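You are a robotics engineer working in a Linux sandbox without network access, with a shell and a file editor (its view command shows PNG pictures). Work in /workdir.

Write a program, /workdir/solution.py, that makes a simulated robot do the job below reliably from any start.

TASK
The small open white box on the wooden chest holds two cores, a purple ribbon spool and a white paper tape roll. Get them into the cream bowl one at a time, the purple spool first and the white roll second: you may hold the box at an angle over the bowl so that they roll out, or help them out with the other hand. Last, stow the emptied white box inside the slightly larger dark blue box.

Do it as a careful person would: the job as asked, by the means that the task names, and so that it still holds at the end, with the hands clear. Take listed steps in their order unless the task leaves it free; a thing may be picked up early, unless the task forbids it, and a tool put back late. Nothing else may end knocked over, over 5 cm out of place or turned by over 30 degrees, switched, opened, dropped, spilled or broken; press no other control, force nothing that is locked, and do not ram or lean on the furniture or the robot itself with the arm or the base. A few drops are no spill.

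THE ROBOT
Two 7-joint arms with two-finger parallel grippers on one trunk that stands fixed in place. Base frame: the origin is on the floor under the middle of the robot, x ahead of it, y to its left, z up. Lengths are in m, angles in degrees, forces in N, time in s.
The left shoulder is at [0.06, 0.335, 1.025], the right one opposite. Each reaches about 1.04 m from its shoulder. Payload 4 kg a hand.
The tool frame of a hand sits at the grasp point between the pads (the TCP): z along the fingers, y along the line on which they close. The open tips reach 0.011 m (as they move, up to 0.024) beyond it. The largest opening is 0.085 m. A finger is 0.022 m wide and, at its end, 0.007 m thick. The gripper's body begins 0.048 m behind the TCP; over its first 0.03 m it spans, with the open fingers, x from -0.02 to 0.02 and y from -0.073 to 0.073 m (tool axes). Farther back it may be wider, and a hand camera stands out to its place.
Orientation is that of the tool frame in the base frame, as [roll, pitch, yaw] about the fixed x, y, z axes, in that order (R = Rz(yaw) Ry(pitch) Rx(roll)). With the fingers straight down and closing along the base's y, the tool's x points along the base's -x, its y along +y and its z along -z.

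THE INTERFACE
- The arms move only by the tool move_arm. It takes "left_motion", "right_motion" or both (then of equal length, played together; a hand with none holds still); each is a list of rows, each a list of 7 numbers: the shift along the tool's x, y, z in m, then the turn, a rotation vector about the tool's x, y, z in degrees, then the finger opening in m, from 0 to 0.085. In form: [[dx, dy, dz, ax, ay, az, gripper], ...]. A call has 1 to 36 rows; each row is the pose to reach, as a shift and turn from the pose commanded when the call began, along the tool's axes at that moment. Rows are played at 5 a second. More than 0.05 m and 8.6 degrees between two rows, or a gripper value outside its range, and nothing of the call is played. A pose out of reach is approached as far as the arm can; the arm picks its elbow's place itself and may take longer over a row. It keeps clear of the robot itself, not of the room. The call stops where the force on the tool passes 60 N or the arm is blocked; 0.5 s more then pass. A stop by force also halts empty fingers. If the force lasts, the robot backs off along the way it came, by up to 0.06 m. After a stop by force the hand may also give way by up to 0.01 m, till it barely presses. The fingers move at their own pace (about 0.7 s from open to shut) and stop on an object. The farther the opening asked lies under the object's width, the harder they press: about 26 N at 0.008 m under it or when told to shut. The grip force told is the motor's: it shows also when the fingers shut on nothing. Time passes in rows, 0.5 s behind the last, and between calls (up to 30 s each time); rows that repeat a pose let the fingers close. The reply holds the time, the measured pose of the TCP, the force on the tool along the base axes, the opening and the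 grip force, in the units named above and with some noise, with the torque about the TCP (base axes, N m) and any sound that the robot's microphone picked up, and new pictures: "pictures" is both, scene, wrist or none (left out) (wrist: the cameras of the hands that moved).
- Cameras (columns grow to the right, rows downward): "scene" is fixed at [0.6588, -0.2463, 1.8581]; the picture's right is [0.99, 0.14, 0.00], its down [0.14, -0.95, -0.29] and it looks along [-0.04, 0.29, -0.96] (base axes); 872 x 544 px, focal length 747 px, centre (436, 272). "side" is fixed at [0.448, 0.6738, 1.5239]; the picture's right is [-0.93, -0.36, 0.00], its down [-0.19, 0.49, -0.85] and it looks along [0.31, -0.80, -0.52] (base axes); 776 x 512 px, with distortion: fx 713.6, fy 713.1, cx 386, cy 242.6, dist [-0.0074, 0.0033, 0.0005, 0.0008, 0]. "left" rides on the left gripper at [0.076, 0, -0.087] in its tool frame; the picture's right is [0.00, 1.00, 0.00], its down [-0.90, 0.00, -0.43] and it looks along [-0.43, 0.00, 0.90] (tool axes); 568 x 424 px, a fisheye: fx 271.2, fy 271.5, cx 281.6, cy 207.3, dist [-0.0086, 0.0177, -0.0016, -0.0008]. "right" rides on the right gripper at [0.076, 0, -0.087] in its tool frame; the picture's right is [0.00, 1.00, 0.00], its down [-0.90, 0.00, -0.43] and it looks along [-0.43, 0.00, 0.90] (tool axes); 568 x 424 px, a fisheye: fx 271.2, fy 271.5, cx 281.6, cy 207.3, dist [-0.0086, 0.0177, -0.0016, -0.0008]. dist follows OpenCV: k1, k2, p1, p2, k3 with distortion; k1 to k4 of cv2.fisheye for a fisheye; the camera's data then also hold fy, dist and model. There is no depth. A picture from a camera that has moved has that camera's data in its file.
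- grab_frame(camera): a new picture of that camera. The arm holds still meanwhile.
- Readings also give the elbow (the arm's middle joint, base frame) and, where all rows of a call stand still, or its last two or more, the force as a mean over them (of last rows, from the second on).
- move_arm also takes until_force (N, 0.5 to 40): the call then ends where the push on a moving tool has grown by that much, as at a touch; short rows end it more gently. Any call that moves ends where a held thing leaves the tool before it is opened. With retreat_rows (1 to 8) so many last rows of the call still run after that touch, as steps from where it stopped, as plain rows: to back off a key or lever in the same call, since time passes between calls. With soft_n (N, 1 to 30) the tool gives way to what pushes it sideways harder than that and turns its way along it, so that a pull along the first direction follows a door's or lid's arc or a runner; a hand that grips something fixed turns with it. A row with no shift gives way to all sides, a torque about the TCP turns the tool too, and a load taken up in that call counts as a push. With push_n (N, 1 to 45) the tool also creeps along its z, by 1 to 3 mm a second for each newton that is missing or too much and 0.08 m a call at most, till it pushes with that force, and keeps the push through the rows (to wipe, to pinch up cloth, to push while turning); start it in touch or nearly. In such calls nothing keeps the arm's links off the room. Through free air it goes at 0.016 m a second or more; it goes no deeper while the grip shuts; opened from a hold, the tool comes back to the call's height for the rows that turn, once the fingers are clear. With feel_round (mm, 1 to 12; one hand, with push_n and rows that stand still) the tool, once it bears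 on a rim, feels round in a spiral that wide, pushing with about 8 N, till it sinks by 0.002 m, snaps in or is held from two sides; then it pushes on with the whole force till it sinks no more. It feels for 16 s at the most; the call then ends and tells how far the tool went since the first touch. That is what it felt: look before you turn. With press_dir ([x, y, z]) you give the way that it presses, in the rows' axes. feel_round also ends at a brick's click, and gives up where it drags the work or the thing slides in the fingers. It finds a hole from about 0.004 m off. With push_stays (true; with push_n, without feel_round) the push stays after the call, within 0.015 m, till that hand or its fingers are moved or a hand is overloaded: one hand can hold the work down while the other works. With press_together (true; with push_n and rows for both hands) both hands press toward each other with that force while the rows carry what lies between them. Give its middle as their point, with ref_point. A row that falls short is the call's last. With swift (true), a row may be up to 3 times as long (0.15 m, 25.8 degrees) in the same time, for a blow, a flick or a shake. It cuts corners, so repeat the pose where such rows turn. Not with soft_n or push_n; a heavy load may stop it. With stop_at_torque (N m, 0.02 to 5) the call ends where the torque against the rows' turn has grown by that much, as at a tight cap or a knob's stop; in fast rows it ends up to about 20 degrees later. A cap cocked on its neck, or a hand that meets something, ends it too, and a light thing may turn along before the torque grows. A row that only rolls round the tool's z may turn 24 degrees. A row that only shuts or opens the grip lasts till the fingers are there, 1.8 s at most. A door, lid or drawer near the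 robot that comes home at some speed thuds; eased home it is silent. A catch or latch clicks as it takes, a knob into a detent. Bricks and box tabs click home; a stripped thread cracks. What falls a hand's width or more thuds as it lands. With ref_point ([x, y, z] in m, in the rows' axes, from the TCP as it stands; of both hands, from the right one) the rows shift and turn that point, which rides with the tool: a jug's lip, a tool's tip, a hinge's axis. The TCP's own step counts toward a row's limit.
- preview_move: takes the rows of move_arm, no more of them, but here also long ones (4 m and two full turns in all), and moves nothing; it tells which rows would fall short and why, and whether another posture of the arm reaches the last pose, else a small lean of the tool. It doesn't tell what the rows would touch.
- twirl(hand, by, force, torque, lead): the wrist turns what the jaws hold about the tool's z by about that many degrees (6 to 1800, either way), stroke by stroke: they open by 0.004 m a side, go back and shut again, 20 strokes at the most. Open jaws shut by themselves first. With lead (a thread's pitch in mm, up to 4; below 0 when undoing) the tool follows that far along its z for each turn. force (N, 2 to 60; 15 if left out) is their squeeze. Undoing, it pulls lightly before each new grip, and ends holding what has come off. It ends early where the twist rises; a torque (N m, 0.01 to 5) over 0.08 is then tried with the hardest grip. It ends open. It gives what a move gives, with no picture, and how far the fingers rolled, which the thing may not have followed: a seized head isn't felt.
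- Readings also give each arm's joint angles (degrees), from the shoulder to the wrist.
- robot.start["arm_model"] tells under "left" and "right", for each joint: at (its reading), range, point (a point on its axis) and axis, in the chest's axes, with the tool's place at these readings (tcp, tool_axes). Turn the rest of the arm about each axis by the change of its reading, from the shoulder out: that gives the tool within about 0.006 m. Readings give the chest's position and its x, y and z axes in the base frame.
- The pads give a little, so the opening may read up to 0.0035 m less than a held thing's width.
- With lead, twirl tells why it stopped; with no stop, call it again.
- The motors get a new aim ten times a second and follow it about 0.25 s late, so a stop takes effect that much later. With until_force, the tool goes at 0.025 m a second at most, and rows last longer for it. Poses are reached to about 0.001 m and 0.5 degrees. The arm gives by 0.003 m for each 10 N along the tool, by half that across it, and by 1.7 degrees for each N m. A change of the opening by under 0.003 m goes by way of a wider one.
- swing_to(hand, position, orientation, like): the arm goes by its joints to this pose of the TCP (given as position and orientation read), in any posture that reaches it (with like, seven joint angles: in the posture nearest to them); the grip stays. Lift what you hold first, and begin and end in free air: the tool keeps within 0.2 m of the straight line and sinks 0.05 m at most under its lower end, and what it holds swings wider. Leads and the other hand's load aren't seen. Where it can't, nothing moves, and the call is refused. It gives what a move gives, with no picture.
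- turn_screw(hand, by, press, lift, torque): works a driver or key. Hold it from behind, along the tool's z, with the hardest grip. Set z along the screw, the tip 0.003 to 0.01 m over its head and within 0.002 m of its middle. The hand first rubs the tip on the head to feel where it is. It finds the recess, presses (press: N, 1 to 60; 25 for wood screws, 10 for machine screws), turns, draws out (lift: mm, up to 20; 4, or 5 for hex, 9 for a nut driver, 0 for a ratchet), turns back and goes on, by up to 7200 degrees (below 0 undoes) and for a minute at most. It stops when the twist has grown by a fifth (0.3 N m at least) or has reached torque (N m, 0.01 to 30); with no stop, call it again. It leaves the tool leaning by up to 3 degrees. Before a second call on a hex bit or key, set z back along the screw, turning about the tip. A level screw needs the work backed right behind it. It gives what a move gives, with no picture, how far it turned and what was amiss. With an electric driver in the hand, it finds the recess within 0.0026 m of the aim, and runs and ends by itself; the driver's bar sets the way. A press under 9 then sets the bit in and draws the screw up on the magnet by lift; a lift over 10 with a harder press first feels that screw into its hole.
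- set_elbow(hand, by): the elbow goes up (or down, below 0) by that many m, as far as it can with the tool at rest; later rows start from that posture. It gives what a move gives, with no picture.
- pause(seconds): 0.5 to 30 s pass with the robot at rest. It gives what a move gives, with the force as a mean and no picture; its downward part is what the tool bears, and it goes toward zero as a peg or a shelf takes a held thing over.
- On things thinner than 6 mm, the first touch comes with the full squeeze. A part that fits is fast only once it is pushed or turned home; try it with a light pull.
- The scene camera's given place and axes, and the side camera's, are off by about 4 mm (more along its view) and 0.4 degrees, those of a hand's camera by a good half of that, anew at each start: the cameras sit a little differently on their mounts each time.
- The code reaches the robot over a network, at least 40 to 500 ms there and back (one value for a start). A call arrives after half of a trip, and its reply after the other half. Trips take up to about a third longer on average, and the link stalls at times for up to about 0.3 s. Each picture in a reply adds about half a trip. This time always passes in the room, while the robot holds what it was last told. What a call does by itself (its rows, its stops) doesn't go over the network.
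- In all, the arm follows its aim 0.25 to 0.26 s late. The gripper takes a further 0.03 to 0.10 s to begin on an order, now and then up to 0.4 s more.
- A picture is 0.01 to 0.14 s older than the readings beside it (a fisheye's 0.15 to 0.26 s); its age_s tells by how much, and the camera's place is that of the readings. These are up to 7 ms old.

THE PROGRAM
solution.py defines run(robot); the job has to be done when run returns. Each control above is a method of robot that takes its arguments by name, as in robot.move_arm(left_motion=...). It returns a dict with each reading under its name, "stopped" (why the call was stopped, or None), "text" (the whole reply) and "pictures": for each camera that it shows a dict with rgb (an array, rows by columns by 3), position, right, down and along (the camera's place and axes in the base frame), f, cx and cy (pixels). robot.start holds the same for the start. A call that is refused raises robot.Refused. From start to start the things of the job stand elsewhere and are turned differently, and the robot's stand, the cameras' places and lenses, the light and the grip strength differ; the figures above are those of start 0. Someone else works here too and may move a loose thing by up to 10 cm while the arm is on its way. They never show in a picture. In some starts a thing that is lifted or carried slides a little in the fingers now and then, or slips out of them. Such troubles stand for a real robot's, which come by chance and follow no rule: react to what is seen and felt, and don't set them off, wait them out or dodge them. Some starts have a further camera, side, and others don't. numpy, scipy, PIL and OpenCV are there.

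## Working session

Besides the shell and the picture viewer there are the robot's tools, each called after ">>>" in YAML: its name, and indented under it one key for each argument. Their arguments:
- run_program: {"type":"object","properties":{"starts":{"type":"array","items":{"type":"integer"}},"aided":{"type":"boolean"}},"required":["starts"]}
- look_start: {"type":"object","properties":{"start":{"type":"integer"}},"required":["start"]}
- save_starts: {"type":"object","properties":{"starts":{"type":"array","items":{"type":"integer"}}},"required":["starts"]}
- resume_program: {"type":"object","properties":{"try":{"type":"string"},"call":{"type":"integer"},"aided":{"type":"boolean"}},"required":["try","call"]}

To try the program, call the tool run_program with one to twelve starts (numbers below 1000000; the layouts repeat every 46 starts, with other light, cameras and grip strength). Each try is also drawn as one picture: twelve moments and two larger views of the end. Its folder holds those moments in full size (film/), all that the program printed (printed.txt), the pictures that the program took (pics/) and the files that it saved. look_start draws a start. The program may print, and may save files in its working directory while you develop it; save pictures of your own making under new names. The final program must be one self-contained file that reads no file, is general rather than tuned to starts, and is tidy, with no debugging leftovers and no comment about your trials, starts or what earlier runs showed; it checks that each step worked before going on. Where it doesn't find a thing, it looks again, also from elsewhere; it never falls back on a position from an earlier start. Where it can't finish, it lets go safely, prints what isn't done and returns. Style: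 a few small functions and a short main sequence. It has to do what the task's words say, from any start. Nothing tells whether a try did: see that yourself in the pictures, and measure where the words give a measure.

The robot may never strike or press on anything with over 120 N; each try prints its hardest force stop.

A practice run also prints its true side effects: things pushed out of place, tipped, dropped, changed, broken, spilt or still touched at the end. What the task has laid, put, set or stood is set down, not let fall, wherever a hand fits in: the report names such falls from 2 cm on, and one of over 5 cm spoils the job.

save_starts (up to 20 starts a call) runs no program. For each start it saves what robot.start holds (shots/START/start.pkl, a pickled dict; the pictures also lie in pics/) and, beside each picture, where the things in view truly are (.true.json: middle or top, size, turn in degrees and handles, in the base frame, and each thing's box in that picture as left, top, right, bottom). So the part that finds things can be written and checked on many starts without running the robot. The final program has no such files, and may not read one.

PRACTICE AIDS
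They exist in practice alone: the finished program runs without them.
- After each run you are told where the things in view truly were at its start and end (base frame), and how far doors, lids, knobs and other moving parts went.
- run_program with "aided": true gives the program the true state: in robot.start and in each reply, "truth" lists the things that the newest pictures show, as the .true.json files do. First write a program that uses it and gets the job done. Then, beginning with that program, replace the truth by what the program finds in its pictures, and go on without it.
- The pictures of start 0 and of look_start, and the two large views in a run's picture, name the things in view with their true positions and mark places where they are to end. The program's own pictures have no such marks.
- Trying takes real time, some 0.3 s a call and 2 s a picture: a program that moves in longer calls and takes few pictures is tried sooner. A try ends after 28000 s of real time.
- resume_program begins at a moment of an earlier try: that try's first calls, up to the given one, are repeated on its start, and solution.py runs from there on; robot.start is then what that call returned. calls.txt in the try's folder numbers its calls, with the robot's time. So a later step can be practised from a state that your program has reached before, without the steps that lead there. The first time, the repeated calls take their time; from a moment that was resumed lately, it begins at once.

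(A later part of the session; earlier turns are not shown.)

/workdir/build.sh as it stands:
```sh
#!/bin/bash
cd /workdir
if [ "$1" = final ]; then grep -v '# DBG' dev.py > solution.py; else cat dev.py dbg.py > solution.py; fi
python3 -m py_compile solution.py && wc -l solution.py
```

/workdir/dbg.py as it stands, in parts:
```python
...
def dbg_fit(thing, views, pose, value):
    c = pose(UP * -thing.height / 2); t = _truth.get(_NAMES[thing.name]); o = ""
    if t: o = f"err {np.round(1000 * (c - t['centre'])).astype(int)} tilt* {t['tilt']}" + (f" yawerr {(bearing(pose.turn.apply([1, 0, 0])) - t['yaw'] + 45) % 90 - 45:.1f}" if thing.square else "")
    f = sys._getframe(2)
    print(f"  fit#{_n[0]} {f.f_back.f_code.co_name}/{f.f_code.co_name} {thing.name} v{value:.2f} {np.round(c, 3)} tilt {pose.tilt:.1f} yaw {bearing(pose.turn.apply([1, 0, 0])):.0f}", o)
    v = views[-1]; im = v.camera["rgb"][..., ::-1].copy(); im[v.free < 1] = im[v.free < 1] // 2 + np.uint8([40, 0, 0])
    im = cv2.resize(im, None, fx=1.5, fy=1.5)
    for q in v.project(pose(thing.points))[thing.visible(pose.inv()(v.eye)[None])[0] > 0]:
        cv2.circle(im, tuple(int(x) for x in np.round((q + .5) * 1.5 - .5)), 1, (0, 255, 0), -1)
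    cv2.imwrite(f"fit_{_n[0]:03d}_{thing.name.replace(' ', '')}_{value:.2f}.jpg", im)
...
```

```bash
cd /workdir; cut -c1-190 runs/025_start96/log.txt | grep -v 'truth.*\(spool\|roll\|bowl\)'
```

```text
    truth#1 small white gift box [0.88, -0.053, 0.906] -125.0 0
    truth#1 small blue gift box [0.867, -0.055, 0.905] -126.0 1
mv#1 t191.7 r [ 0.831 -0.031  1.078] e[0 0 0] 0.4 F[-0.4, -0.2, 0.5] o0.0855 g0.1 j4:34 
mv#3 t194.1 r [ 0.852 -0.092  1.077] e[ 0 -1 -1] 0.4 F[-0.1, -0.2, 0.5] o0.0855 g0.0 j4:34 
  fit#4 find/recognise white box v0.52 [ 0.88  -0.049  0.894] tilt 0.0 yaw -36 err [  0   4 -13] tilt* 0 yawerr -0.8
  fit#4 find/recognise white box v0.74 [ 0.879 -0.054  0.908] tilt 1.1 yaw -36 err [-1 -1  2] tilt* 0 yawerr -0.5
  fit#4 is_stowed/recognise blue box v0.69 [ 0.867 -0.055  0.905] tilt 1.3 yaw -36 err [0 0 0] tilt* 1 yawerr 0.2
within [ 0.009  0.008 -0.007] 0.1
back [0.055 0.018 0.   ] -4.0
slide right 40 [ 0.     0.07  -0.025] 14.6
mv#5 t200.8 r [ 0.782 -0.052  1.031] e[ 0 -1  1] 0.2 F[-0.2, -0.9, -1.0] o0.0602 g0.0 j4:52 
  fit#6 confirm/<genexpr> white box v0.70 [ 0.877 -0.054  0.908] tilt 1.1 yaw -36 err [-3 -1  2] tilt* 0 yawerr -0.7
  fit#6 confirm/<genexpr> white box v0.70 [ 0.877 -0.054  0.908] tilt 1.1 yaw -36 err [-3 -1  2] tilt* 0 yawerr -0.7
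mv#7 t206.5 r [ 0.799 -0.027  0.951] e[ 0 -1  0] 0.2 F[-0.7, 0.6, -0.2] o0.0602 g0.1 j4:54 4
    truth#8 small white gift box [0.862, -0.04, 0.904] -126.0 1
mv#8 t212.6 r [ 0.799 -0.026  0.95 ] e[1 0 0] 0.1 F[-0.9, -0.5, 1.6] o0.0058 g28.8 j4:54 
    truth#9 small white gift box [0.918, -0.022, 0.904] -131.0 1
    truth#9 small blue gift box [0.919, -0.036, 0.904] -130.0 0
mv#9 t216.1 r [ 0.856 -0.003  0.951] e[0 0 0] 0.2 F[-0.3, -1.7, -0.3] o0.0058 g28.8 j4:34 10
    truth#10 small white gift box [0.904, -0.034, 0.904] -130.0 0
    truth#10 small blue gift box [0.905, -0.047, 0.904] -131.0 0
mv#10 t217.6 r [ 0.856 -0.003  0.951] e[0 1 0] 0.2 F[0.0, 0.9, 0.0] o0.0108 g0.2 j4:34 
    truth#11 small white gift box [0.902, -0.038, 0.905] -132.0 1
mv#11 t219.5 r [ 0.856 -0.003  1.015] e[0 0 0] 0.1 F[0.1, 0.5, 0.7] o0.0108 g0.0 j4:22 
    truth#12 small white gift box [0.886, -0.05, 0.905] -132.0 1
    truth#12 small blue gift box [0.887, -0.06, 0.904] -132.0 1
mv#12 t221.9 r [ 0.858 -0.033  1.076] e[0 0 0] 0.3 F[0.0, 0.1, 0.4] o0.0856 g0.0 j4:27 
mv#14 t223.8 r [ 0.877 -0.089  1.076] e[ 0 -1  0] 0.2 F[-0.1, -0.3, 0.7] o0.0856 g0.0 j4:27 
  fit#15 find/recognise white box v0.50 [ 0.883 -0.051  0.894] tilt 0.0 yaw -42 err [ -4   3 -12] tilt* 1 yawerr 0.4
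  fit#15 find/recognise white box v0.55 [ 0.885 -0.05   0.909] tilt 0.7 yaw 48 err [-2  4  4] tilt* 1 yawerr 0.2
  fit#15 is_stowed/recognise blue box v0.57 [ 0.887 -0.063  0.903] tilt 0.9 yaw -42 err [ 0  0 -2] tilt* 1 yawerr -0.1
within [-0.011  0.006 -0.02 ] 0.9
back [0.035 0.026 0.   ] 2.0
slide right 40 [-0.005  0.07  -0.025] 14.5
mv#16 t230.8 r [ 0.803 -0.051  1.03 ] e[0 1 0] 0.2 F[-0.6, -0.7, 0.6] o0.0601 g0.0 j4:47 
  fit#17 confirm/<genexpr> white box v0.55 [ 0.896 -0.055  0.894] tilt 0.0 yaw -42 err [  9  -1 -12] tilt* 1 yawerr 0.1
  fit#17 confirm/<genexpr> white box v0.55 [ 0.896 -0.055  0.894] tilt 0.0 yaw -42 err [  9  -1 -12] tilt* 1 yawerr 0.1
mv#18 t237.0 r [ 0.834 -0.035  0.95 ] e[-1  0  0] 0.1 F[0.6, 0.5, 0.1] o0.0601 g0.1 j4:44 4
    truth#19 small white gift box [0.892, -0.06, 0.907] -132.0 2
    truth#19 small blue gift box [0.896, -0.071, 0.906] -132.0 2
mv#19 t243.1 r [ 0.835 -0.035  0.952] e[1 0 2] 0.6 F[1.4, 1.7, 4.2] o0.0061 g29.1 j4:44 
    truth#20 small white gift box [0.926, -0.037, 0.907] -131.0 2
    truth#20 small blue gift box [0.93, -0.048, 0.907] -131.0 3
mv#20 t245.9 r [ 0.869 -0.013  0.954] e[ 0 -2  3] 0.7 F[-0.7, 0.5, 2.0] o0.0056 g28.8 j4:21 10 stopped in row 4 (right hand): the force on the tool changed by as much as was asked; the comma
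    truth#21 small white gift box [0.927, -0.035, 0.911] -132.0 7
mv#21 t247.5 r [ 0.868 -0.012  0.953] e[ 0  0 -1] 0.1 F[-0.9, 0.5, -0.1] o0.0103 g0.0 j4:21 
    truth#22 small white gift box [0.934, -0.043, 0.91] -134.0 6
mv#22 t249.4 r [ 0.868 -0.012  1.015] e[0 0 0] 0.4 F[-0.5, 0.0, 0.3] o0.0103 g0.0 j4:22 
mv#23 t251.8 r [ 0.858 -0.028  1.075] e[ 0  0 -1] 0.3 F[0.1, -0.8, -0.4] o0.0852 g0.0 j4:26 
mv#25 t253.9 r [ 0.877 -0.085  1.075] e[-1  0 -1] 0.1 F[-1.1, 0.3, 0.1] o0.0852 g0.0 j4:27 
  fit#26 find/recognise white box v0.45 [ 0.945 -0.044  0.894] tilt 0.0 yaw -44 err [ 11  -1 -17] tilt* 6 yawerr 0.2
  fit#26 find/recognise white box v0.69 [ 0.932 -0.046  0.914] tilt 5.3 yaw 47 err [-2 -3  4] tilt* 6 yawerr 0.7
  fit#26 is_stowed/recognise blue box v0.69 [ 0.931 -0.044  0.903] tilt 1.7 yaw -42 err [ 3  0 -5] tilt* 3 yawerr 0.0
within [0.004 0.002 0.   ] 3.6
back [-0.009  0.007  0.   ] 2.0
Result True
```

```bash
cd /workdir; sed -i 's/    f = sys._getframe(2)$/    f = sys._getframe(2)\n    if f.f_code.co_name == "<genexpr>": f = f.f_back/' dbg.py; ./build.sh
```

```text
841 solution.py
```

>>> run_program:
  starts: [104,105,106,107,108,109,110,111,112,113,114,119]
  aided: true

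```text
start 104: the program ran to its end; ended at 217 s after 85 calls; force stops 0; side effects: none; picture: runs/026_start104/film.png
truly, at the start (base frame, m): purple ribbon spool middle [0.667, 0.077, 0.88], turned 180.0 degrees; scrap bowl middle [0.64, -0.14, 0.888], turned 180.0 degrees; white tape roll middle [0.618, 0.028, 0.872], turned 180.0 degrees; small white gift box middle [0.64, 0.05, 0.894], turned 180.0 degrees; small blue gift box middle [0.909, -0.078, 0.926], turned 94.0 degrees; heat press power key middle [0.618, 0.25, 0.88], slid to -0.0 (shut 0.0, open 0.002)
truly, at the end (base frame, m): purple ribbon spool middle [0.649, -0.155, 0.88], turned -123.0 degrees; scrap bowl middle [0.628, -0.137, 0.888], turned -180.0 degrees; white tape roll middle [0.603, -0.133, 0.872], turned 179.0 degrees; small white gift box middle [0.906, -0.076, 0.923], turned -177.0 degrees; small blue gift box middle [0.914, -0.076, 0.924], turned 95.0 degrees; heat press power key middle [0.618, 0.25, 0.88], slid to -0.0 (shut 0.0, open 0.002); red wrapping cloth middle [0.705, -0.402, 0.863], its own corners [[0.544, -0.235, 0.862], [0.54, -0.54, 0.866], [0.846, -0.557, 0.864], [0.852, -0.252, 0.863]], 100% lying open; felted pressing board middle [0.703, -0.4, 0.856], turned -90.0 degrees
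truly, parts that move: heat press power key slides from 0 (shut) to 2 (open) mm: -0 at the start, -0 to -0 on the way, -0 at the end; top paper chest drawer slides from 0 (shut) to 453 (open) mm: 0 at the start, 0 to 0 on the way, 0 at the end; heat press lid turns from 0 (shut) to 55 (open) degrees: 54.9 at the start, 54.9 to 54.9 on the way, 54.9 at the end; second paper chest drawer slides from 0 (shut) to 453 (open) mm: 0 at the start, 0 to 0 on the way, 0 at the end; iron heat dial turns from 0 (shut) to 270 (open) degrees: 0 at the start, 0 to 0 on the way, 0 at the end
#85 Done.

start 105: the program ran to its end; ended at 239 s after 98 calls; force stops 0; side effects: none; picture: runs/026_start105/film.png
truly, at the start (base frame, m): purple ribbon spool middle [0.667, 0.127, 0.88], turned 180.0 degrees; scrap bowl middle [0.642, -0.054, 0.888], turned -179.0 degrees; white tape roll middle [0.618, 0.078, 0.872], turned 180.0 degrees; small white gift box middle [0.64, 0.1, 0.894], turned 180.0 degrees; small blue gift box middle [0.867, -0.002, 0.907], turned 31.0 degrees; heat press power key middle [0.617, 0.3, 0.88], slid to -0.0 (shut 0.0, open 0.002); red wrapping cloth middle [0.705, -0.352, 0.863], its own corners [[0.544, -0.185, 0.862], [0.54, -0.489, 0.866], [0.847, -0.506, 0.864], [0.852, -0.202, 0.863]], 100% lying open; felted pressing board middle [0.703, -0.35, 0.856], turned -90.0 degrees
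truly, at the end (base frame, m): purple ribbon spool middle [0.663, -0.068, 0.88], turned -132.0 degrees; scrap bowl middle [0.64, -0.053, 0.888], turned -179.0 degrees; white tape roll middle [0.621, -0.038, 0.872], turned 126.0 degrees; small white gift box middle [0.864, 0.008, 0.914], turned -150.0 degrees; small blue gift box middle [0.867, 0.001, 0.913], turned 30.0 degrees; heat press power key middle [0.617, 0.3, 0.88], slid to -0.0 (shut 0.0, open 0.002); red wrapping cloth middle [0.705, -0.352, 0.863], its own corners [[0.544, -0.185, 0.862], [0.54, -0.489, 0.866], [0.847, -0.506, 0.864], [0.852, -0.202, 0.863]], 100% lying open; felted pressing board middle [0.703, -0.35, 0.856], turned -90.0 degrees
truly, parts that move: heat press power key slides from 0 (shut) to 2 (open) mm: -0 at the start, -0 to -0 on the way, -0 at the end; top paper chest drawer slides from 0 (shut) to 453 (open) mm: 0 at the start, 0 to 0 on the way, 0 at the end; heat press lid turns from 0 (shut) to 55 (open) degrees: 54.9 at the start, 54.9 to 54.9 on the way, 54.9 at the end; second paper chest drawer slides from 0 (shut) to 453 (open) mm: 0 at the start, 0 to 0 on the way, 0 at the end
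#81 Trouble: the right arm did not get to its goal: out of reach
#98 Done.

start 106: the program ran to its end; ended at 210 s after 84 calls; force stops 0; side effects: none; picture: runs/026_start106/film.png
truly, at the start (base frame, m): purple ribbon spool middle [0.667, 0.127, 0.88], turned 180.0 degrees; scrap bowl middle [0.64, -0.09, 0.888], turned 180.0 degrees; white tape roll middle [0.618, 0.078, 0.872], turned 180.0 degrees; small white gift box middle [0.64, 0.1, 0.894], turned 180.0 degrees; small blue gift box middle [0.918, 0.036, 0.906], turned -27.0 degrees; heat press power key middle [0.618, 0.3, 0.88], slid to -0.0 (shut 0.0, open 0.002); red wrapping cloth middle [0.705, -0.352, 0.863], its own corners [[0.544, -0.185, 0.862], [0.54, -0.49, 0.866], [0.846, -0.507, 0.864], [0.852, -0.202, 0.863]], 100% lying open; felted pressing board middle [0.703, -0.35, 0.856], turned -90.0 degrees
truly, at the end (base frame, m): purple ribbon spool middle [0.656, -0.097, 0.88], turned 114.0 degrees; scrap bowl middle [0.634, -0.085, 0.888], turned -179.0 degrees; white tape roll middle [0.614, -0.069, 0.872], turned 152.0 degrees; small white gift box middle [0.916, 0.032, 0.927], turned 154.0 degrees; small blue gift box middle [0.916, 0.034, 0.91], turned -27.0 degrees; heat press power key middle [0.618, 0.3, 0.88], slid to -0.0 (shut 0.0, open 0.002); red wrapping cloth middle [0.705, -0.352, 0.863], its own corners [[0.544, -0.185, 0.862], [0.54, -0.49, 0.866], [0.846, -0.507, 0.864], [0.852, -0.202, 0.863]], 100% lying open; felted pressing board middle [0.703, -0.35, 0.856], turned -90.0 degrees
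truly, parts that move: heat press power key slides from 0 (shut) to 2 (open) mm: -0 at the start, -0 to -0 on the way, -0 at the end; top paper chest drawer slides from 0 (shut) to 453 (open) mm: 0 at the start, 0 to 0 on the way, 0 at the end; heat press lid turns from 0 (shut) to 55 (open) degrees: 54.9 at the start, 54.9 to 54.9 on the way, 54.9 at the end; second paper chest drawer slides from 0 (shut) to 453 (open) mm: 0 at the start, 0 to 0 on the way, 0 at the end
#84 Done.

start 107: the program ran to its end; ended at 197 s after 84 calls; force stops 0; side effects: none; picture: runs/026_start107/film.png
truly, at the start (base frame, m): purple ribbon spool middle [0.667, 0.127, 0.88], turned 180.0 degrees; scrap bowl middle [0.64, -0.09, 0.888], turned 180.0 degrees; white tape roll middle [0.618, 0.078, 0.872], turned 180.0 degrees; small white gift box middle [0.64, 0.1, 0.894], turned 180.0 degrees; small blue gift box middle [0.848, 0.048, 0.907], turned -173.0 degrees; heat press power key middle [0.618, 0.3, 0.88], slid to -0.0 (shut 0.0, open 0.002)
truly, at the end (base frame, m): purple ribbon spool middle [0.651, -0.104, 0.88], turned 136.0 degrees; scrap bowl middle [0.631, -0.084, 0.888], turned 179.0 degrees; white tape roll middle [0.612, -0.069, 0.872], turned 106.0 degrees; small white gift box middle [0.847, 0.041, 0.902], turned -171.0 degrees; small blue gift box middle [0.851, 0.047, 0.904], turned -173.0 degrees; heat press power key middle [0.618, 0.3, 0.88], slid to -0.0 (shut 0.0, open 0.002); red wrapping cloth middle [0.705, -0.352, 0.863], its own corners [[0.544, -0.185, 0.862], [0.54, -0.49, 0.866], [0.846, -0.507, 0.864], [0.852, -0.202, 0.863]], 100% lying open; felted pressing board middle [0.703, -0.35, 0.856], turned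 -90.0 degrees
truly, parts that move: heat press power key slides from 0 (shut) to 2 (open) mm: -0 at the start, -0 to -0 on the way, -0 at the end; top paper chest drawer slides from 0 (shut) to 453 (open) mm: 0 at the start, 0 to 0 on the way, 0 at the end; heat press lid turns from 0 (shut) to 55 (open) degrees: 54.9 at the start, 54.9 to 54.9 on the way, 54.9 at the end; second paper chest drawer slides from 0 (shut) to 453 (open) mm: 0 at the start, 0 to 0 on the way, 0 at the end
#84 Done.

start 108: the program ran to its end; ended at 197 s after 84 calls; force stops 0; side effects: none; picture: runs/026_start108/film.png
truly, at the start (base frame, m): purple ribbon spool middle [0.717, 0.177, 0.88], turned 180.0 degrees; scrap bowl middle [0.69, -0.04, 0.888], turned -180.0 degrees; white tape roll middle [0.668, 0.128, 0.872], turned 180.0 degrees; small white gift box middle [0.69, 0.15, 0.894], turned 180.0 degrees; small blue gift box middle [0.892, 0.09, 0.908], turned 98.0 degrees; heat press power key middle [0.667, 0.35, 0.88], slid to -0.0 (shut 0.0, open 0.002)
truly, at the end (base frame, m): purple ribbon spool middle [0.71, -0.05, 0.88], turned -124.0 degrees; scrap bowl middle [0.686, -0.037, 0.888], turned 180.0 degrees; white tape roll middle [0.666, -0.022, 0.872], turned 130.0 degrees; small white gift box middle [0.893, 0.087, 0.902], turned -173.0 degrees; small blue gift box middle [0.892, 0.091, 0.903], turned 101.0 degrees; heat press power key middle [0.667, 0.35, 0.88], slid to -0.0 (shut 0.0, open 0.002)
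truly, parts that move: heat press power key slides from 0 (shut) to 2 (open) mm: -0 at the start, -0 to -0 on the way, -0 at the end; top paper chest drawer slides from 0 (shut) to 453 (open) mm: 0 at the start, 0 to 0 on the way, 0 at the end; heat press lid turns from 0 (shut) to 55 (open) degrees: 54.9 at the start, 54.9 to 54.9 on the way, 54.9 at the end; second paper chest drawer slides from 0 (shut) to 453 (open) mm: 0 at the start, 0 to 0 on the way, 0 at the end
#84 Done.

start 109: the program ran to its end; ended at 194 s after 84 calls; force stops 0; side effects: none; picture: runs/026_start109/film.png
truly, at the start (base frame, m): purple ribbon spool middle [0.667, 0.177, 0.88], turned 180.0 degrees; scrap bowl middle [0.659, -0.029, 0.888], turned -10.0 degrees; white tape roll middle [0.618, 0.128, 0.872], turned 180.0 degrees; small white gift box middle [0.64, 0.15, 0.894], turned 180.0 degrees; small blue gift box middle [0.903, 0.008, 0.922], turned -31.0 degrees
truly, at the end (base frame, m): purple ribbon spool middle [0.667, -0.04, 0.88], turned -114.0 degrees; scrap bowl middle [0.644, -0.029, 0.888], turned -7.0 degrees; white tape roll middle [0.619, -0.026, 0.872], turned 146.0 degrees; small white gift box middle [0.901, 0.015, 0.922], turned 150.0 degrees; small blue gift box middle [0.905, 0.01, 0.92], turned -27.0 degrees; heat press power key middle [0.618, 0.35, 0.88], slid to -0.0 (shut 0.0, open 0.002); red wrapping cloth middle [0.705, -0.302, 0.863], its own corners [[0.544, -0.135, 0.862], [0.54, -0.44, 0.866], [0.846, -0.457, 0.864], [0.852, -0.152, 0.863]], 100% lying open; felted pressing board middle [0.703, -0.3, 0.856], turned -90.0 degrees
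truly, parts that move: heat press power key slides from 0 (shut) to 2 (open) mm: -0 at the start, -0 to -0 on the way, -0 at the end; top paper chest drawer slides from 0 (shut) to 453 (open) mm: 0 at the start, 0 to 0 on the way, 0 at the end; heat press lid turns from 0 (shut) to 55 (open) degrees: 54.9 at the start, 54.9 to 54.9 on the way, 54.9 at the end; second paper chest drawer slides from 0 (shut) to 453 (open) mm: 0 at the start, 0 to 0 on the way, 0 at the end; iron heat dial turns from 0 (shut) to 270 (open) degrees: 0 at the start, 0 to 0 on the way, 0 at the end
#84 Done.

start 110: the program ran to its end; ended at 196 s after 84 calls; force stops 0; side effects: none; picture: runs/026_start110/film.png
truly, at the start (base frame, m): purple ribbon spool middle [0.667, 0.177, 0.88], turned 180.0 degrees; scrap bowl middle [0.64, -0.04, 0.888], turned -180.0 degrees; white tape roll middle [0.618, 0.128, 0.872], turned 180.0 degrees; small white gift box middle [0.64, 0.15, 0.894], turned 180.0 degrees; small blue gift box middle [0.886, 0.029, 0.91], turned -13.0 degrees; heat press power key middle [0.617, 0.35, 0.88], slid to -0.0 (shut 0.0, open 0.002); red wrapping cloth middle [0.705, -0.302, 0.863], its own corners [[0.544, -0.135, 0.862], [0.54, -0.439, 0.866], [0.847, -0.456, 0.864], [0.852, -0.152, 0.863]], 100% lying open; felted pressing board middle [0.703, -0.3, 0.856], turned -90.0 degrees
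truly, at the end (base frame, m): purple ribbon spool middle [0.664, -0.056, 0.88], turned -120.0 degrees; scrap bowl middle [0.639, -0.039, 0.888], turned 180.0 degrees; white tape roll middle [0.619, -0.024, 0.872], turned 164.0 degrees; small white gift box middle [0.881, 0.026, 0.909], turned 168.0 degrees; small blue gift box middle [0.887, 0.027, 0.906], turned -12.0 degrees; heat press power key middle [0.617, 0.35, 0.88], slid to -0.0 (shut 0.0, open 0.002); red wrapping cloth middle [0.705, -0.302, 0.863], its own corners [[0.544, -0.135, 0.862], [0.54, -0.439, 0.866], [0.847, -0.456, 0.864], [0.852, -0.152, 0.863]], 100% lying open; felted pressing board middle [0.703, -0.3, 0.856], turned -90.0 degrees
truly, parts that move: heat press power key slides from 0 (shut) to 2 (open) mm: -0 at the start, -0 to -0 on the way, -0 at the end; top paper chest drawer slides from 0 (shut) to 453 (open) mm: 0 at the start, 0 to 0 on the way, 0 at the end; heat press lid turns from 0 (shut) to 55 (open) degrees: 54.9 at the start, 54.9 to 54.9 on the way, 54.9 at the end; second paper chest drawer slides from 0 (shut) to 453 (open) mm: 0 at the start, 0 to 0 on the way, 0 at the end
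#84 Done.

start 111: the program ran to its end; ended at 211 s after 84 calls; force stops 0; side effects: none; picture: runs/026_start111/film.png
truly, at the start (base frame, m): purple ribbon spool middle [0.667, 0.127, 0.88], turned 180.0 degrees; scrap bowl middle [0.64, -0.09, 0.888], turned 180.0 degrees; white tape roll middle [0.618, 0.078, 0.872], turned 180.0 degrees; small white gift box middle [0.64, 0.1, 0.894], turned 180.0 degrees; small blue gift box middle [0.861, -0.025, 0.907], turned -6.0 degrees; heat press power key middle [0.618, 0.3, 0.88], slid to -0.0 (shut 0.0, open 0.002)
truly, at the end (base frame, m): purple ribbon spool middle [0.661, -0.104, 0.88], turned -138.0 degrees; scrap bowl middle [0.638, -0.09, 0.888], turned 180.0 degrees; white tape roll middle [0.614, -0.082, 0.872], turned -172.0 degrees; small white gift box middle [0.86, -0.03, 0.903], turned 175.0 degrees; small blue gift box middle [0.866, -0.024, 0.904], turned -7.0 degrees; heat press power key middle [0.618, 0.3, 0.88], slid to -0.0 (shut 0.0, open 0.002); red wrapping cloth middle [0.705, -0.352, 0.863], its own corners [[0.544, -0.185, 0.862], [0.54, -0.49, 0.866], [0.846, -0.507, 0.864], [0.852, -0.202, 0.863]], 100% lying open; felted pressing board middle [0.703, -0.35, 0.856], turned -90.0 degrees
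truly, parts that move: heat press power key slides from 0 (shut) to 2 (open) mm: -0 at the start, -0 to -0 on the way, -0 at the end; top paper chest drawer slides from 0 (shut) to 453 (open) mm: 0 at the start, 0 to 0 on the way, 0 at the end; heat press lid turns from 0 (shut) to 55 (open) degrees: 54.9 at the start, 54.9 to 54.9 on the way, 54.9 at the end; second paper chest drawer slides from 0 (shut) to 453 (open) mm: 0 at the start, 0 to 0 on the way, 0 at the end
#84 Done.

start 112: the program ran to its end; ended at 271 s after 100 calls; force stops 0; side effects: none; picture: runs/026_start112/film.png
truly, at the start (base frame, m): purple ribbon spool middle [0.667, 0.077, 0.88], turned 180.0 degrees; scrap bowl middle [0.658, -0.132, 0.888], turned -89.0 degrees; white tape roll middle [0.618, 0.028, 0.872], turned 180.0 degrees; small white gift box middle [0.64, 0.05, 0.894], turned 180.0 degrees; small blue gift box middle [0.916, -0.05, 0.907], turned -139.0 degrees; heat press power key middle [0.618, 0.25, 0.88], slid to -0.0 (shut 0.0, open 0.002)
truly, at the end (base frame, m): purple ribbon spool middle [0.673, -0.15, 0.88], turned -157.0 degrees; scrap bowl middle [0.655, -0.13, 0.888], turned -89.0 degrees; white tape roll middle [0.636, -0.113, 0.872], turned -154.0 degrees; small white gift box middle [0.925, -0.057, 0.912], turned -139.0 degrees; small blue gift box middle [0.926, -0.047, 0.907], turned -139.0 degrees; heat press power key middle [0.618, 0.25, 0.88], slid to -0.0 (shut 0.0, open 0.002); red wrapping cloth middle [0.705, -0.402, 0.863], its own corners [[0.544, -0.235, 0.862], [0.54, -0.54, 0.866], [0.846, -0.557, 0.864], [0.852, -0.252, 0.863]], 100% lying open; felted pressing board middle [0.703, -0.4, 0.856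], turned -90.0 degrees
truly, parts that move: heat press power key slides from 0 (shut) to 2 (open) mm: -0 at the start, -0 to -0 on the way, -0 at the end; top paper chest drawer slides from 0 (shut) to 453 (open) mm: 0 at the start, 0 to 0 on the way, 0 at the end; heat press lid turns from 0 (shut) to 55 (open) degrees: 54.9 at the start, 54.9 to 54.9 on the way, 54.9 at the end; second paper chest drawer slides from 0 (shut) to 453 (open) mm: 0 at the start, 0 to 0 on the way, 0 at the end; iron heat dial turns from 0 (shut) to 270 (open) degrees: 0 at the start, 0 to 0 on the way, 0 at the end
#41 Trouble: the white roll could not be set down in the bowl
#100 Done.

start 113: the program ran to its end; ended at 200 s after 85 calls; force stops 0; side effects: none; picture: runs/026_start113/film.png
truly, at the start (base frame, m): purple ribbon spool middle [0.667, 0.077, 0.88], turned 180.0 degrees; scrap bowl middle [0.64, -0.14, 0.888], turned 180.0 degrees; white tape roll middle [0.618, 0.028, 0.872], turned 180.0 degrees; small white gift box middle [0.64, 0.05, 0.894], turned 180.0 degrees; small blue gift box middle [0.866, -0.112, 0.909], turned -5.0 degrees; heat press power key middle [0.618, 0.25, 0.88], slid to -0.0 (shut 0.0, open 0.002)
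truly, at the end (base frame, m): purple ribbon spool middle [0.653, -0.154, 0.88], turned 134.0 degrees; scrap bowl middle [0.634, -0.136, 0.888], turned 179.0 degrees; white tape roll middle [0.615, -0.12, 0.872], turned 164.0 degrees; small white gift box middle [0.864, -0.11, 0.902], turned 174.0 degrees; small blue gift box middle [0.864, -0.112, 0.903], turned -2.0 degrees; heat press power key middle [0.618, 0.25, 0.88], slid to -0.0 (shut 0.0, open 0.002); red wrapping cloth middle [0.705, -0.402, 0.863], its own corners [[0.544, -0.235, 0.862], [0.54, -0.54, 0.866], [0.846, -0.557, 0.864], [0.852, -0.252, 0.863]], 100% lying open; felted pressing board middle [0.703, -0.4, 0.856], turned -90.0 degrees
truly, parts that move: heat press power key slides from 0 (shut) to 2 (open) mm: -0 at the start, -0 to -0 on the way, -0 at the end; top paper chest drawer slides from 0 (shut) to 453 (open) mm: 0 at the start, 0 to 0 on the way, 0 at the end; heat press lid turns from 0 (shut) to 55 (open) degrees: 54.9 at the start, 54.9 to 54.9 on the way, 54.9 at the end; second paper chest drawer slides from 0 (shut) to 453 (open) mm: 0 at the start, 0 to 0 on the way, 0 at the end; iron heat dial turns from 0 (shut) to 270 (open) degrees: 0 at the start, 0 to 0 on the way, 0 at the end
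#85 Done.

start 114: the program ran to its end; ended at 199 s after 84 calls; force stops 0; side effects: none; picture: runs/026_start114/film.png
truly, at the start (base frame, m): purple ribbon spool middle [0.717, 0.127, 0.88], turned 180.0 degrees; scrap bowl middle [0.69, -0.09, 0.888], turned -180.0 degrees; white tape roll middle [0.668, 0.078, 0.872], turned 180.0 degrees; small white gift box middle [0.69, 0.1, 0.894], turned 180.0 degrees; small blue gift box middle [0.998, 0.028, 0.907], turned -3.0 degrees; heat press power key middle [0.667, 0.3, 0.88], slid to -0.0 (shut 0.0, open 0.002)
truly, at the end (base frame, m): purple ribbon spool middle [0.704, -0.103, 0.88], turned -125.0 degrees; scrap bowl middle [0.681, -0.089, 0.888], turned 180.0 degrees; white tape roll middle [0.655, -0.088, 0.872], turned -167.0 degrees; small white gift box middle [1.008, 0.021, 0.906], turned 168.0 degrees; small blue gift box middle [1.012, 0.024, 0.905], turned -10.0 degrees; heat press power key middle [0.667, 0.3, 0.88], slid to -0.0 (shut 0.0, open 0.002)
truly, parts that move: heat press power key slides from 0 (shut) to 2 (open) mm: -0 at the start, -0 to -0 on the way, -0 at the end; top paper chest drawer slides from 0 (shut) to 453 (open) mm: 0 at the start, 0 to 0 on the way, 0 at the end; heat press lid turns from 0 (shut) to 55 (open) degrees: 54.9 at the start, 54.9 to 54.9 on the way, 54.9 at the end; second paper chest drawer slides from 0 (shut) to 453 (open) mm: 0 at the start, 0 to 0 on the way, 0 at the end
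#84 Done.

start 119: the program ran to its end; ended at 225 s after 85 calls; force stops 0; side effects: none; picture: runs/026_start119/film.png
truly, at the start (base frame, m): purple ribbon spool middle [0.667, 0.127, 0.88], turned 180.0 degrees; scrap bowl middle [0.62, -0.081, 0.888], turned -84.0 degrees; white tape roll middle [0.618, 0.078, 0.872], turned 180.0 degrees; small white gift box middle [0.64, 0.1, 0.894], turned 180.0 degrees; small blue gift box middle [0.947, -0.035, 0.905], turned 40.0 degrees; heat press power key middle [0.618, 0.3, 0.88], slid to -0.0 (shut 0.0, open 0.002)
truly, at the end (base frame, m): purple ribbon spool middle [0.638, -0.101, 0.88], turned 110.0 degrees; scrap bowl middle [0.615, -0.082, 0.888], turned -83.0 degrees; white tape roll middle [0.59, -0.079, 0.872], turned 148.0 degrees; small white gift box middle [0.951, -0.035, 0.905], turned -139.0 degrees; small blue gift box middle [0.946, -0.034, 0.903], turned 42.0 degrees; heat press power key middle [0.618, 0.3, 0.88], slid to -0.0 (shut 0.0, open 0.002); red wrapping cloth middle [0.705, -0.352, 0.863], its own corners [[0.544, -0.185, 0.862], [0.54, -0.49, 0.866], [0.846, -0.507, 0.864], [0.852, -0.202, 0.863]], 100% lying open; felted pressing board middle [0.703, -0.35, 0.856], turned -90.0 degrees
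truly, parts that move: heat press power key slides from 0 (shut) to 2 (open) mm: -0 at the start, -0 to -0 on the way, -0 at the end; top paper chest drawer slides from 0 (shut) to 453 (open) mm: 0 at the start, 0 to 0 on the way, 0 at the end; heat press lid turns from 0 (shut) to 55 (open) degrees: 54.9 at the start, 54.9 to 54.9 on the way, 54.9 at the end; second paper chest drawer slides from 0 (shut) to 453 (open) mm: 0 at the start, 0 to 0 on the way, 0 at the end; iron heat dial turns from 0 (shut) to 270 (open) degrees: 0 at the start, 0 to 0 on the way, 0 at the end
#85 Done.
```

```bash
cd /workdir; echo == 105; sed -n '/^stow/,$p' runs/026_start105/log.txt | cut -c1-210 | tail -n +8 | uniq | head -70; echo == 106;  sed -n '/^short/,$p' runs/026_start106/log.txt | cut -c1-170 | grep -v '^mv'; grep -B4 '^short' runs/026_start106/log.txt | cut -c1-170
```

```text
== 105
  fit#60 pick/confirm white box v0.56 [0.647 0.1   0.894] tilt 0.0 yaw 1 err [ 7  0 -1] tilt* 0 yawerr 0.5
mv#61 t151.7 r [0.634 0.158 0.93 ] e[1 1 0] 0.2 F[0.1, -0.1, -0.3] o0.0242 g0.1 j4:60 4
mv#62 t153.3 r [0.634 0.158 0.93 ] e[1 1 0] 0.3 F[0.7, -0.5, 0.2] o0.0027 g17.4 j4:60 
    truth#63 small white gift box [0.64, 0.098, 1.042] -179.0 0
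mv#63 t155.5 r [0.633 0.156 1.084] e[ 0 -2 -1] 0.2 F[0.2, -0.3, -0.5] o0.0027 g17.6 j4:41 
    truth#64 small white gift box [0.849, -0.088, 1.043] -149.0 2
mv#64 t158.3 r [ 0.813 -0.042  1.084] e[ 0 -1  0] 0.3 F[0.4, -0.3, -1.1] o0.0027 g17.8 j4:44 
  fit#65 measure_load/confirm white box v0.58 [ 0.853 -0.086  1.048] tilt 2.6 yaw 31 err [4 2 5] tilt* 2 yawerr 0.0
  fit#65 measure_load/confirm white box v0.60 [ 0.851 -0.084  1.05 ] tilt 3.1 yaw 31 err [2 4 7] tilt* 2 yawerr 0.3
  fit#65 stow/confirm blue box v0.56 [0.869 0.001 0.913] tilt 2.5 yaw 31 err [2 3 6] tilt* 2 yawerr 0.2
    truth#66 small white gift box [0.857, 0.0, 1.024] -149.0 2
mv#66 t162.6 r [0.821 0.046 1.065] e[0 0 0] 0.2 F[0.6, 0.3, -0.8] o0.0027 g17.9 j4:30 
  fit#67 measure_load/confirm white box v0.62 [0.859 0.004 1.031] tilt 2.7 yaw 31 err [2 4 7] tilt* 2 yawerr 0.3
  fit#67 measure_load/confirm white box v0.61 [0.859 0.004 1.03 ] tilt 2.6 yaw 31 err [2 4 6] tilt* 2 yawerr 0.3
mv#68 t165.0 r [0.824 0.046 1.064] e[-1  0  1] 0.2 F[-0.2, 0.8, -0.6] o0.0027 g17.7 j4:29 
    truth#69 small white gift box [0.867, -0.004, 0.913] -150.0 8
    truth#69 small blue gift box [0.871, -0.002, 0.905] 30.0 1
mv#69 t170.2 r [0.835 0.036 0.962] e[-1  0 13] 0.3 F[-0.1, 0.4, 1.3] o0.0027 g17.6 j4:40 3 stopped in row 9 (right hand): the force on the tool changed by as much as was asked; the commanded pose now lies on th
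short [-0.     0.001  0.001]
    truth#71 small blue gift box [0.867, -0.002, 0.905] 28.0 1
mv#71 t171.6 r [0.835 0.036 0.963] e[0 0 0] 0.4 F[0.4, 0.6, 0.7] o0.0074 g0.2 j4:41 
    truth#72 small white gift box [0.858, -0.003, 0.907] -152.0 7
mv#72 t173.5 r [0.834 0.035 1.014] e[ 1 -1 -1] 0.2 F[-0.1, -0.3, -0.8] o0.0074 g0.0 j4:34 
    truth#73 small white gift box [0.863, -0.002, 0.907] -153.0 6
mv#73 t175.2 r [ 0.806 -0.002  1.081] e[ 0 -2  1] 0.4 F[-0.5, -0.1, -1.0] o0.0853 g0.1 j4:33 
mv#75 t176.8 r [ 0.828 -0.054  1.08 ] e[0 0 0] 0.3 F[0.1, 0.5, 0.5] o0.0853 g0.2 j4:33 
  fit#76 find/recognise white box v0.40 [0.87  0.006 0.894] tilt 0.0 yaw 29 err [  7   8 -14] tilt* 6 yawerr 2.6
  fit#76 find/recognise white box v0.63 [0.866 0.001 0.917] tilt 9.7 yaw 26 err [ 3  3 10] tilt* 6 yawerr 0.5
  fit#76 is_stowed/recognise blue box v0.61 [ 0.864 -0.007  0.911] tilt 6.6 yaw 26 err [-5 -2  4] tilt* 2 yawerr 0.3
within [-0.006  0.008 -0.005] 15.0
stow right 1 46 [ 0.02   0.057 -0.02 ] 0.028 -0.0051 -1 0
mv#77 t184.3 r [0.8   0.039 1.03 ] e[ 1  1 -2] 0.4 F[0.3, 0.3, 0.4] o0.0236 g0.1 j4:70 
  fit#78 pick/confirm white box v0.66 [0.864 0.002 0.917] tilt 9.7 yaw 27 err [ 1  4 10] tilt* 6 yawerr 1.0
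mv#79 t190.2 r [0.835 0.055 0.95 ] e[ 0  0 -2] 0.2 F[0.0, -0.7, -0.2] o0.0236 g0.0 j4:66 4
    truth#80 small blue gift box [0.87, -0.008, 0.911] 26.0 4
mv#80 t196.2 r [0.835 0.055 0.95 ] e[ 0  0 -1] 0.2 F[0.6, 0.1, 0.7] o0.0059 g22.9 j4:66 
    truth#81 small white gift box [0.866, -0.007, 1.04] -154.0 6
    truth#81 small blue gift box [0.874, -0.014, 1.041] 26.0 4
mv#81 t198.2 r [0.839 0.049 1.08 ] e[ 4 -6 -2] 0.5 F[1.9, -4.4, -4.0] o0.0059 g23.0 j4:53 
Trouble: the right arm did not get to its goal: out of reach
    truth#82 small white gift box [0.861, 0.0, 1.062] -153.0 5
    truth#82 small blue gift box [0.869, -0.007, 1.063] 26.0 4
mv#82 t199.8 r [0.834 0.056 1.103] e[-2  1  1] 0.4 F[0.8, -4.1, -4.6] o0.0059 g23.1 j4:51 
    truth#83 small white gift box [0.862, 0.004, 0.912] -153.0 6
    truth#83 small blue gift box [0.87, -0.002, 0.913] 27.0 4
mv#83 t206.7 r [0.833 0.06  0.952] e[-2  5  1] 0.5 F[0.7, 0.2, -0.6] o0.0059 g23.2 j4:65 3
    truth#84 small white gift box [0.865, 0.007, 0.91] -150.0 7
    truth#84 small blue gift box [0.873, 0.002, 0.91] 30.0 4
mv#84 t207.9 r [0.833 0.06  0.953] e[-1  4  2] 0.5 F[-0.3, 1.7, -0.7] o0.0112 g0.3 j4:65 
    truth#85 small white gift box [0.864, 0.008, 0.914] -150.0 12
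    truth#85 small blue gift box [0.867, 0.001, 0.913] 30.0 6
mv#85 t209.7 r [0.833 0.059 1.017] e[-1  1  2] 0.1 F[-0.2, 0.6, 0.0] o0.0112 g0.1 j4:61 
mv#86 t211.7 r [0.796 0.013 1.082] e[-1  2  1] 0.1 F[0.2, 0.2, -0.3] o0.0853 g0.0 j4:29 
mv#88 t213.4 r [ 0.819 -0.041  1.08 ] e[-1  2 -2] 0.1 F[0.5, 0.1, 0.4] o0.0853 g0.2 j4:29 
  fit#89 find/recognise white box v0.39 [0.861 0.002 0.894] tilt 0.0 yaw 28 err [ -3  -6 -21] tilt* 12 yawerr -1.8
  fit#89 find/recognise white box v0.63 [0.867 0.009 0.924] tilt 11.5 yaw 30 err [ 3  1 10] tilt* 12 yawerr -0.0
  fit#89 is_stowed/recognise blue box v0.62 [ 0.864 -0.001  0.917] tilt 4.4 yaw 29 err [-3 -2  4] tilt* 6 yawerr -1.2
within [-0.003  0.007 -0.003] 13.5
mv#90 t219.3 r [0.795 0.02  1.082] e[-2  2  0] 0.1 F[0.9, 0.3, 0.8] o0.0853 g0.1 j4:28 
mv#92 t220.9 r [ 0.82  -0.036  1.082] e[0 0 0] 0.1 F[-0.3, -0.1, -0.8] o0.0853 g0.0 j4:27 
  fit#93 find/recognise white box v0.40 [0.856 0.01  0.894] tilt 0.0 yaw 31 err [ -8   2 -21] tilt* 12 yawerr 0.7
  fit#93 find/recognise white box v0.64 [0.866 0.01  0.924] tilt 11.5 yaw 30 err [ 2  2 10] tilt* 12 yawerr 0.2
  fit#93 is_stowed/recognise blue box v0.63 [0.869 0.009 0.908] tilt 9.5 yaw 30 err [ 2  8 -5] tilt* 6 yawerr 0.5
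within [0.    0.006 0.006] 5.2
back [ 0.    -0.008  0.   ] 1.0
mv#94 t229.8 r [ 0.381 -0.302  1.151] e[ 1 -1  1] 0.3 F[0.8, 0.0, 0.7] o0.0853 g0.1 j4:102 
Done.
== 106
short [-0.001 -0.     0.005]
    truth#70 small white gift box [0.919, 0.041, 0.92] 154.0 10
    truth#71 small white gift box [0.916, 0.031, 0.927] 154.0 3
  fit#75 find/recognise white box v0.43 [0.916 0.034 0.894] tilt 0.0 yaw -27 err [  0   2 -34] tilt* 3 yawerr -0.7
  fit#75 find/recognise white box v0.64 [0.919 0.034 0.929] tilt 1.7 yaw -27 err [3 2 2] tilt* 3 yawerr -0.6
  fit#75 is_stowed/recognise blue box v0.62 [0.917 0.037 0.913] tilt 5.3 yaw -27 err [1 3 3] tilt* 5 yawerr 0.5
within [ 0.002 -0.009  0.005] 7.0
  fit#79 find/recognise white box v0.42 [0.919 0.04  0.894] tilt 0.0 yaw -27 err [  3   8 -34] tilt* 3 yawerr -0.7
  fit#79 find/recognise white box v0.65 [0.916 0.034 0.934] tilt 3.7 yaw -26 err [0 2 7] tilt* 3 yawerr -0.3
  fit#79 is_stowed/recognise blue box v0.60 [0.917 0.037 0.913] tilt 6.6 yaw -26 err [1 3 3] tilt* 5 yawerr 0.7
within [-0.002 -0.013  0.009] 10.2
back [0.003 0.001 0.   ] -1.0
Done.
mv#67 t169.1 l [ 0.889 -0.009  1.058] e[ 0 -1  0] 0.3 F[-0.4, -0.3, -0.5] o0.0029 g19.1 j4:37 
    truth#68 small white gift box [0.92, 0.04, 0.916] 153.0 12
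    truth#68 small blue gift box [0.92, 0.035, 0.91] -27.0 5
mv#68 t174.2 l [ 0.893 -0.002  0.961] e[ 0  0 17] 0.2 F[0.0, -1.3, 1.3] o0.0029 g19.9 j4:45 3 stopped in row 8 (left hand): the force on the tool changed by as much as wa
short [-0.001 -0.     0.005]
```

```bash
cd /workdir; echo == 112; awk '/^grip/{c++} c>=2' runs/026_start112/log.txt | cut -c1-190 | uniq | head -44; ls runs/026_start112/fit_04[01]*; grep -h 'move_core/recognise bowl' runs/01[58]_*/log.txt runs/02[016]_*/log.txt | awk '{print $4}' | sort | uniq -c | tr '\n' ' '
```

```text
== 112
grip left 0.0011 0.022 0.0122 0 -13
mv#35 t100.5 l [0.634 0.044 0.985] e[0 0 0] 0.2 F[0.0, -0.2, 0.1] o0.0242 g0.0 j4:37 
  fit#36 pick/confirm white roll v0.73 [0.619 0.027 0.872] tilt 0.0 yaw 0 err [ 1 -1  1] tilt* 0
  fit#36 pick/confirm white roll v0.73 [0.619 0.027 0.872] tilt 0.0 yaw 28 err [ 1 -1  1] tilt* 0
mv#37 t108.1 l [0.632 0.045 0.892] e[-1  1  0] 0.2 F[0.3, -0.2, 0.2] o0.0242 g0.0 j4:51 4
mv#38 t109.7 l [0.632 0.045 0.892] e[-1  1  0] 0.1 F[0.8, 0.7, 0.5] o0.0118 g32.7 j4:51 
down -8.3
    truth#39 white tape roll [0.619, 0.026, 0.995] 180.0 0
mv#39 t112.1 l [0.634 0.043 1.016] e[ 1 -1  1] 0.1 F[-0.1, -0.1, -1.0] o0.0118 g33.1 j4:30 
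    truth#40 white tape roll [0.634, -0.111, 0.992] 150.0 14
mv#40 t114.5 l [ 0.65  -0.099  1.016] e[1 0 1] 0.2 F[0.9, 0.6, 0.0] o0.0114 g33.1 j4:25 
  fit#41 move_core/recognise bowl v0.30 [ 0.648 -0.122  0.888] tilt 0.0 yaw 0 err [-10  10   0] tilt* 0
Trouble: the white roll could not be set down in the bowl
    truth#42 white tape roll [0.618, 0.027, 1.029] 177.0 1
mv#42 t118.6 l [0.632 0.045 1.052] e[0 0 0] 0.4 F[1.0, -0.3, 0.6] o0.0114 g32.9 j4:25 
    truth#43 white tape roll [0.619, 0.027, 0.872] 177.0 0
mv#43 t126.0 l [0.634 0.045 0.895] e[1 1 3] 0.5 F[-0.1, -0.9, 0.4] o0.0114 g32.8 j4:51 3 stopped in row 8 (left hand): the force on the tool changed by as much as was asked; the commanded po
mv#44 t127.6 l [0.634 0.045 0.895] e[0 0 0] 0.0 F[-1.2, -0.4, -0.7] o0.0185 g0.1 j4:51 
mv#45 t130.0 l [0.633 0.045 1.015] e[0 0 0] 0.0 F[-0.3, 0.1, 0.0] o0.0185 g0.1 j4:32 
mv#46 t132.2 l [0.615 0.062 1.031] e[1 0 0] 0.2 F[0.2, 0.0, 0.3] o0.0853 g0.0 j4:74 
mv#48 t134.2 l [0.588 0.013 1.031] e[1 0 0] 0.1 F[0.2, 0.3, 0.2] o0.0853 g0.0 j4:74 
  fit#49 find/recognise white roll v0.77 [0.621 0.027 0.872] tilt 0.0 yaw 0 err [ 2 -1  1] tilt* 0
  fit#49 notice/recognise white box v0.63 [0.642 0.051 0.894] tilt 0.0 yaw 0 err [ 2  1 -1] tilt* 0 yawerr 0.0
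grip left 0.001 0.022 0.0122 0 -62
mv#50 t143.7 l [0.642 0.028 0.986] e[-1  1  1] 0.2 F[-0.4, 0.4, 0.2] o0.024 g0.1 j4:30 
  fit#51 pick/confirm white roll v0.61 [0.62  0.025 0.872] tilt 0.0 yaw 0 err [ 1 -3  1] tilt* 0
  fit#51 pick/confirm white roll v0.62 [0.62  0.025 0.872] tilt 0.0 yaw -2 err [ 1 -3  1] tilt* 0
mv#52 t151.1 l [0.642 0.026 0.891] e[-1  1 -1] 0.1 F[0.6, 0.1, -0.3] o0.024 g0.1 j4:44 4
mv#53 t152.7 l [0.642 0.026 0.892] e[0 1 0] 0.1 F[-0.7, 0.1, 0.5] o0.0111 g32.9 j4:44 
down -8.3
    truth#54 white tape roll [0.62, 0.024, 0.994] 180.0 1
mv#54 t155.0 l [0.642 0.023 1.014] e[ 0 -2 -1] 0.1 F[-0.5, -0.3, 0.5] o0.0111 g32.7 j4:24 
    truth#55 white tape roll [0.632, -0.111, 0.992] -158.0 14
mv#55 t157.2 l [ 0.649 -0.1    1.014] e[0 0 0] 0.2 F[-0.2, 0.2, -0.9] o0.0111 g32.6 j4:26 
  fit#56 move_core/recognise bowl v0.63 [ 0.66  -0.134  0.888] tilt 0.0 yaw 0 err [ 2 -2  0] tilt* 0
    truth#57 white tape roll [0.631, -0.111, 0.951] -158.0 11
mv#57 t159.6 l [ 0.649 -0.1    0.973] e[ 0  0 -1] 0.3 F[-0.6, -0.9, -0.5] o0.0111 g32.6 j4:26 
    truth#58 white tape roll [0.631, -0.11, 0.883] -158.0 9
mv#58 t163.6 l [ 0.649 -0.1    0.905] e[0 0 1] 0.2 F[-0.1, -0.7, 0.4] o0.0111 g32.5 j4:32 2.5
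    truth#59 white tape roll [0.635, -0.114, 0.873] -154.0 0
mv#59 t165.2 l [ 0.649 -0.1    0.905] e[0 0 0] 0.2 F[0.4, 1.1, -0.6] o0.0172 g0.3 j4:32 
mv#60 t167.6 l [ 0.644 -0.097  1.015] e[-1  0  0] 0.1 F[0.2, 0.2, 0.4] o0.0172 g0.1 j4:25 
mv#61 t170.1 l [ 0.631 -0.072  1.031] e[1 0 0] 0.3 F[0.2, -0.4, -0.3] o0.085 g0.2 j4:51 
mv#63 t172.2 l [ 0.594 -0.116  1.032] e[-1  0  1] 0.1 F[-0.4, -0.2, -0.2] o0.085 g0.1 j4:52 
runs/026_start112/fit_041_bowl_0.30.jpg
      1 v0.30       1 v0.43       1 v0.46       1 v0.47       3 v0.48       2 v0.49       6 v0.50       2 v0.52       3 v0.53       5 v0.54       4 v0.55       3 v0.56       3 v0.57       3 v0.58       3 v0.59       2 v0.60       4 v0.61       6 v0.62       2 v0.63      12 v0.64       7 v0.65       6 v0.66       6 v0.67       6 v0.68       2 v0.69       4 v0.70       4 v0.71       1 v0.72 
```

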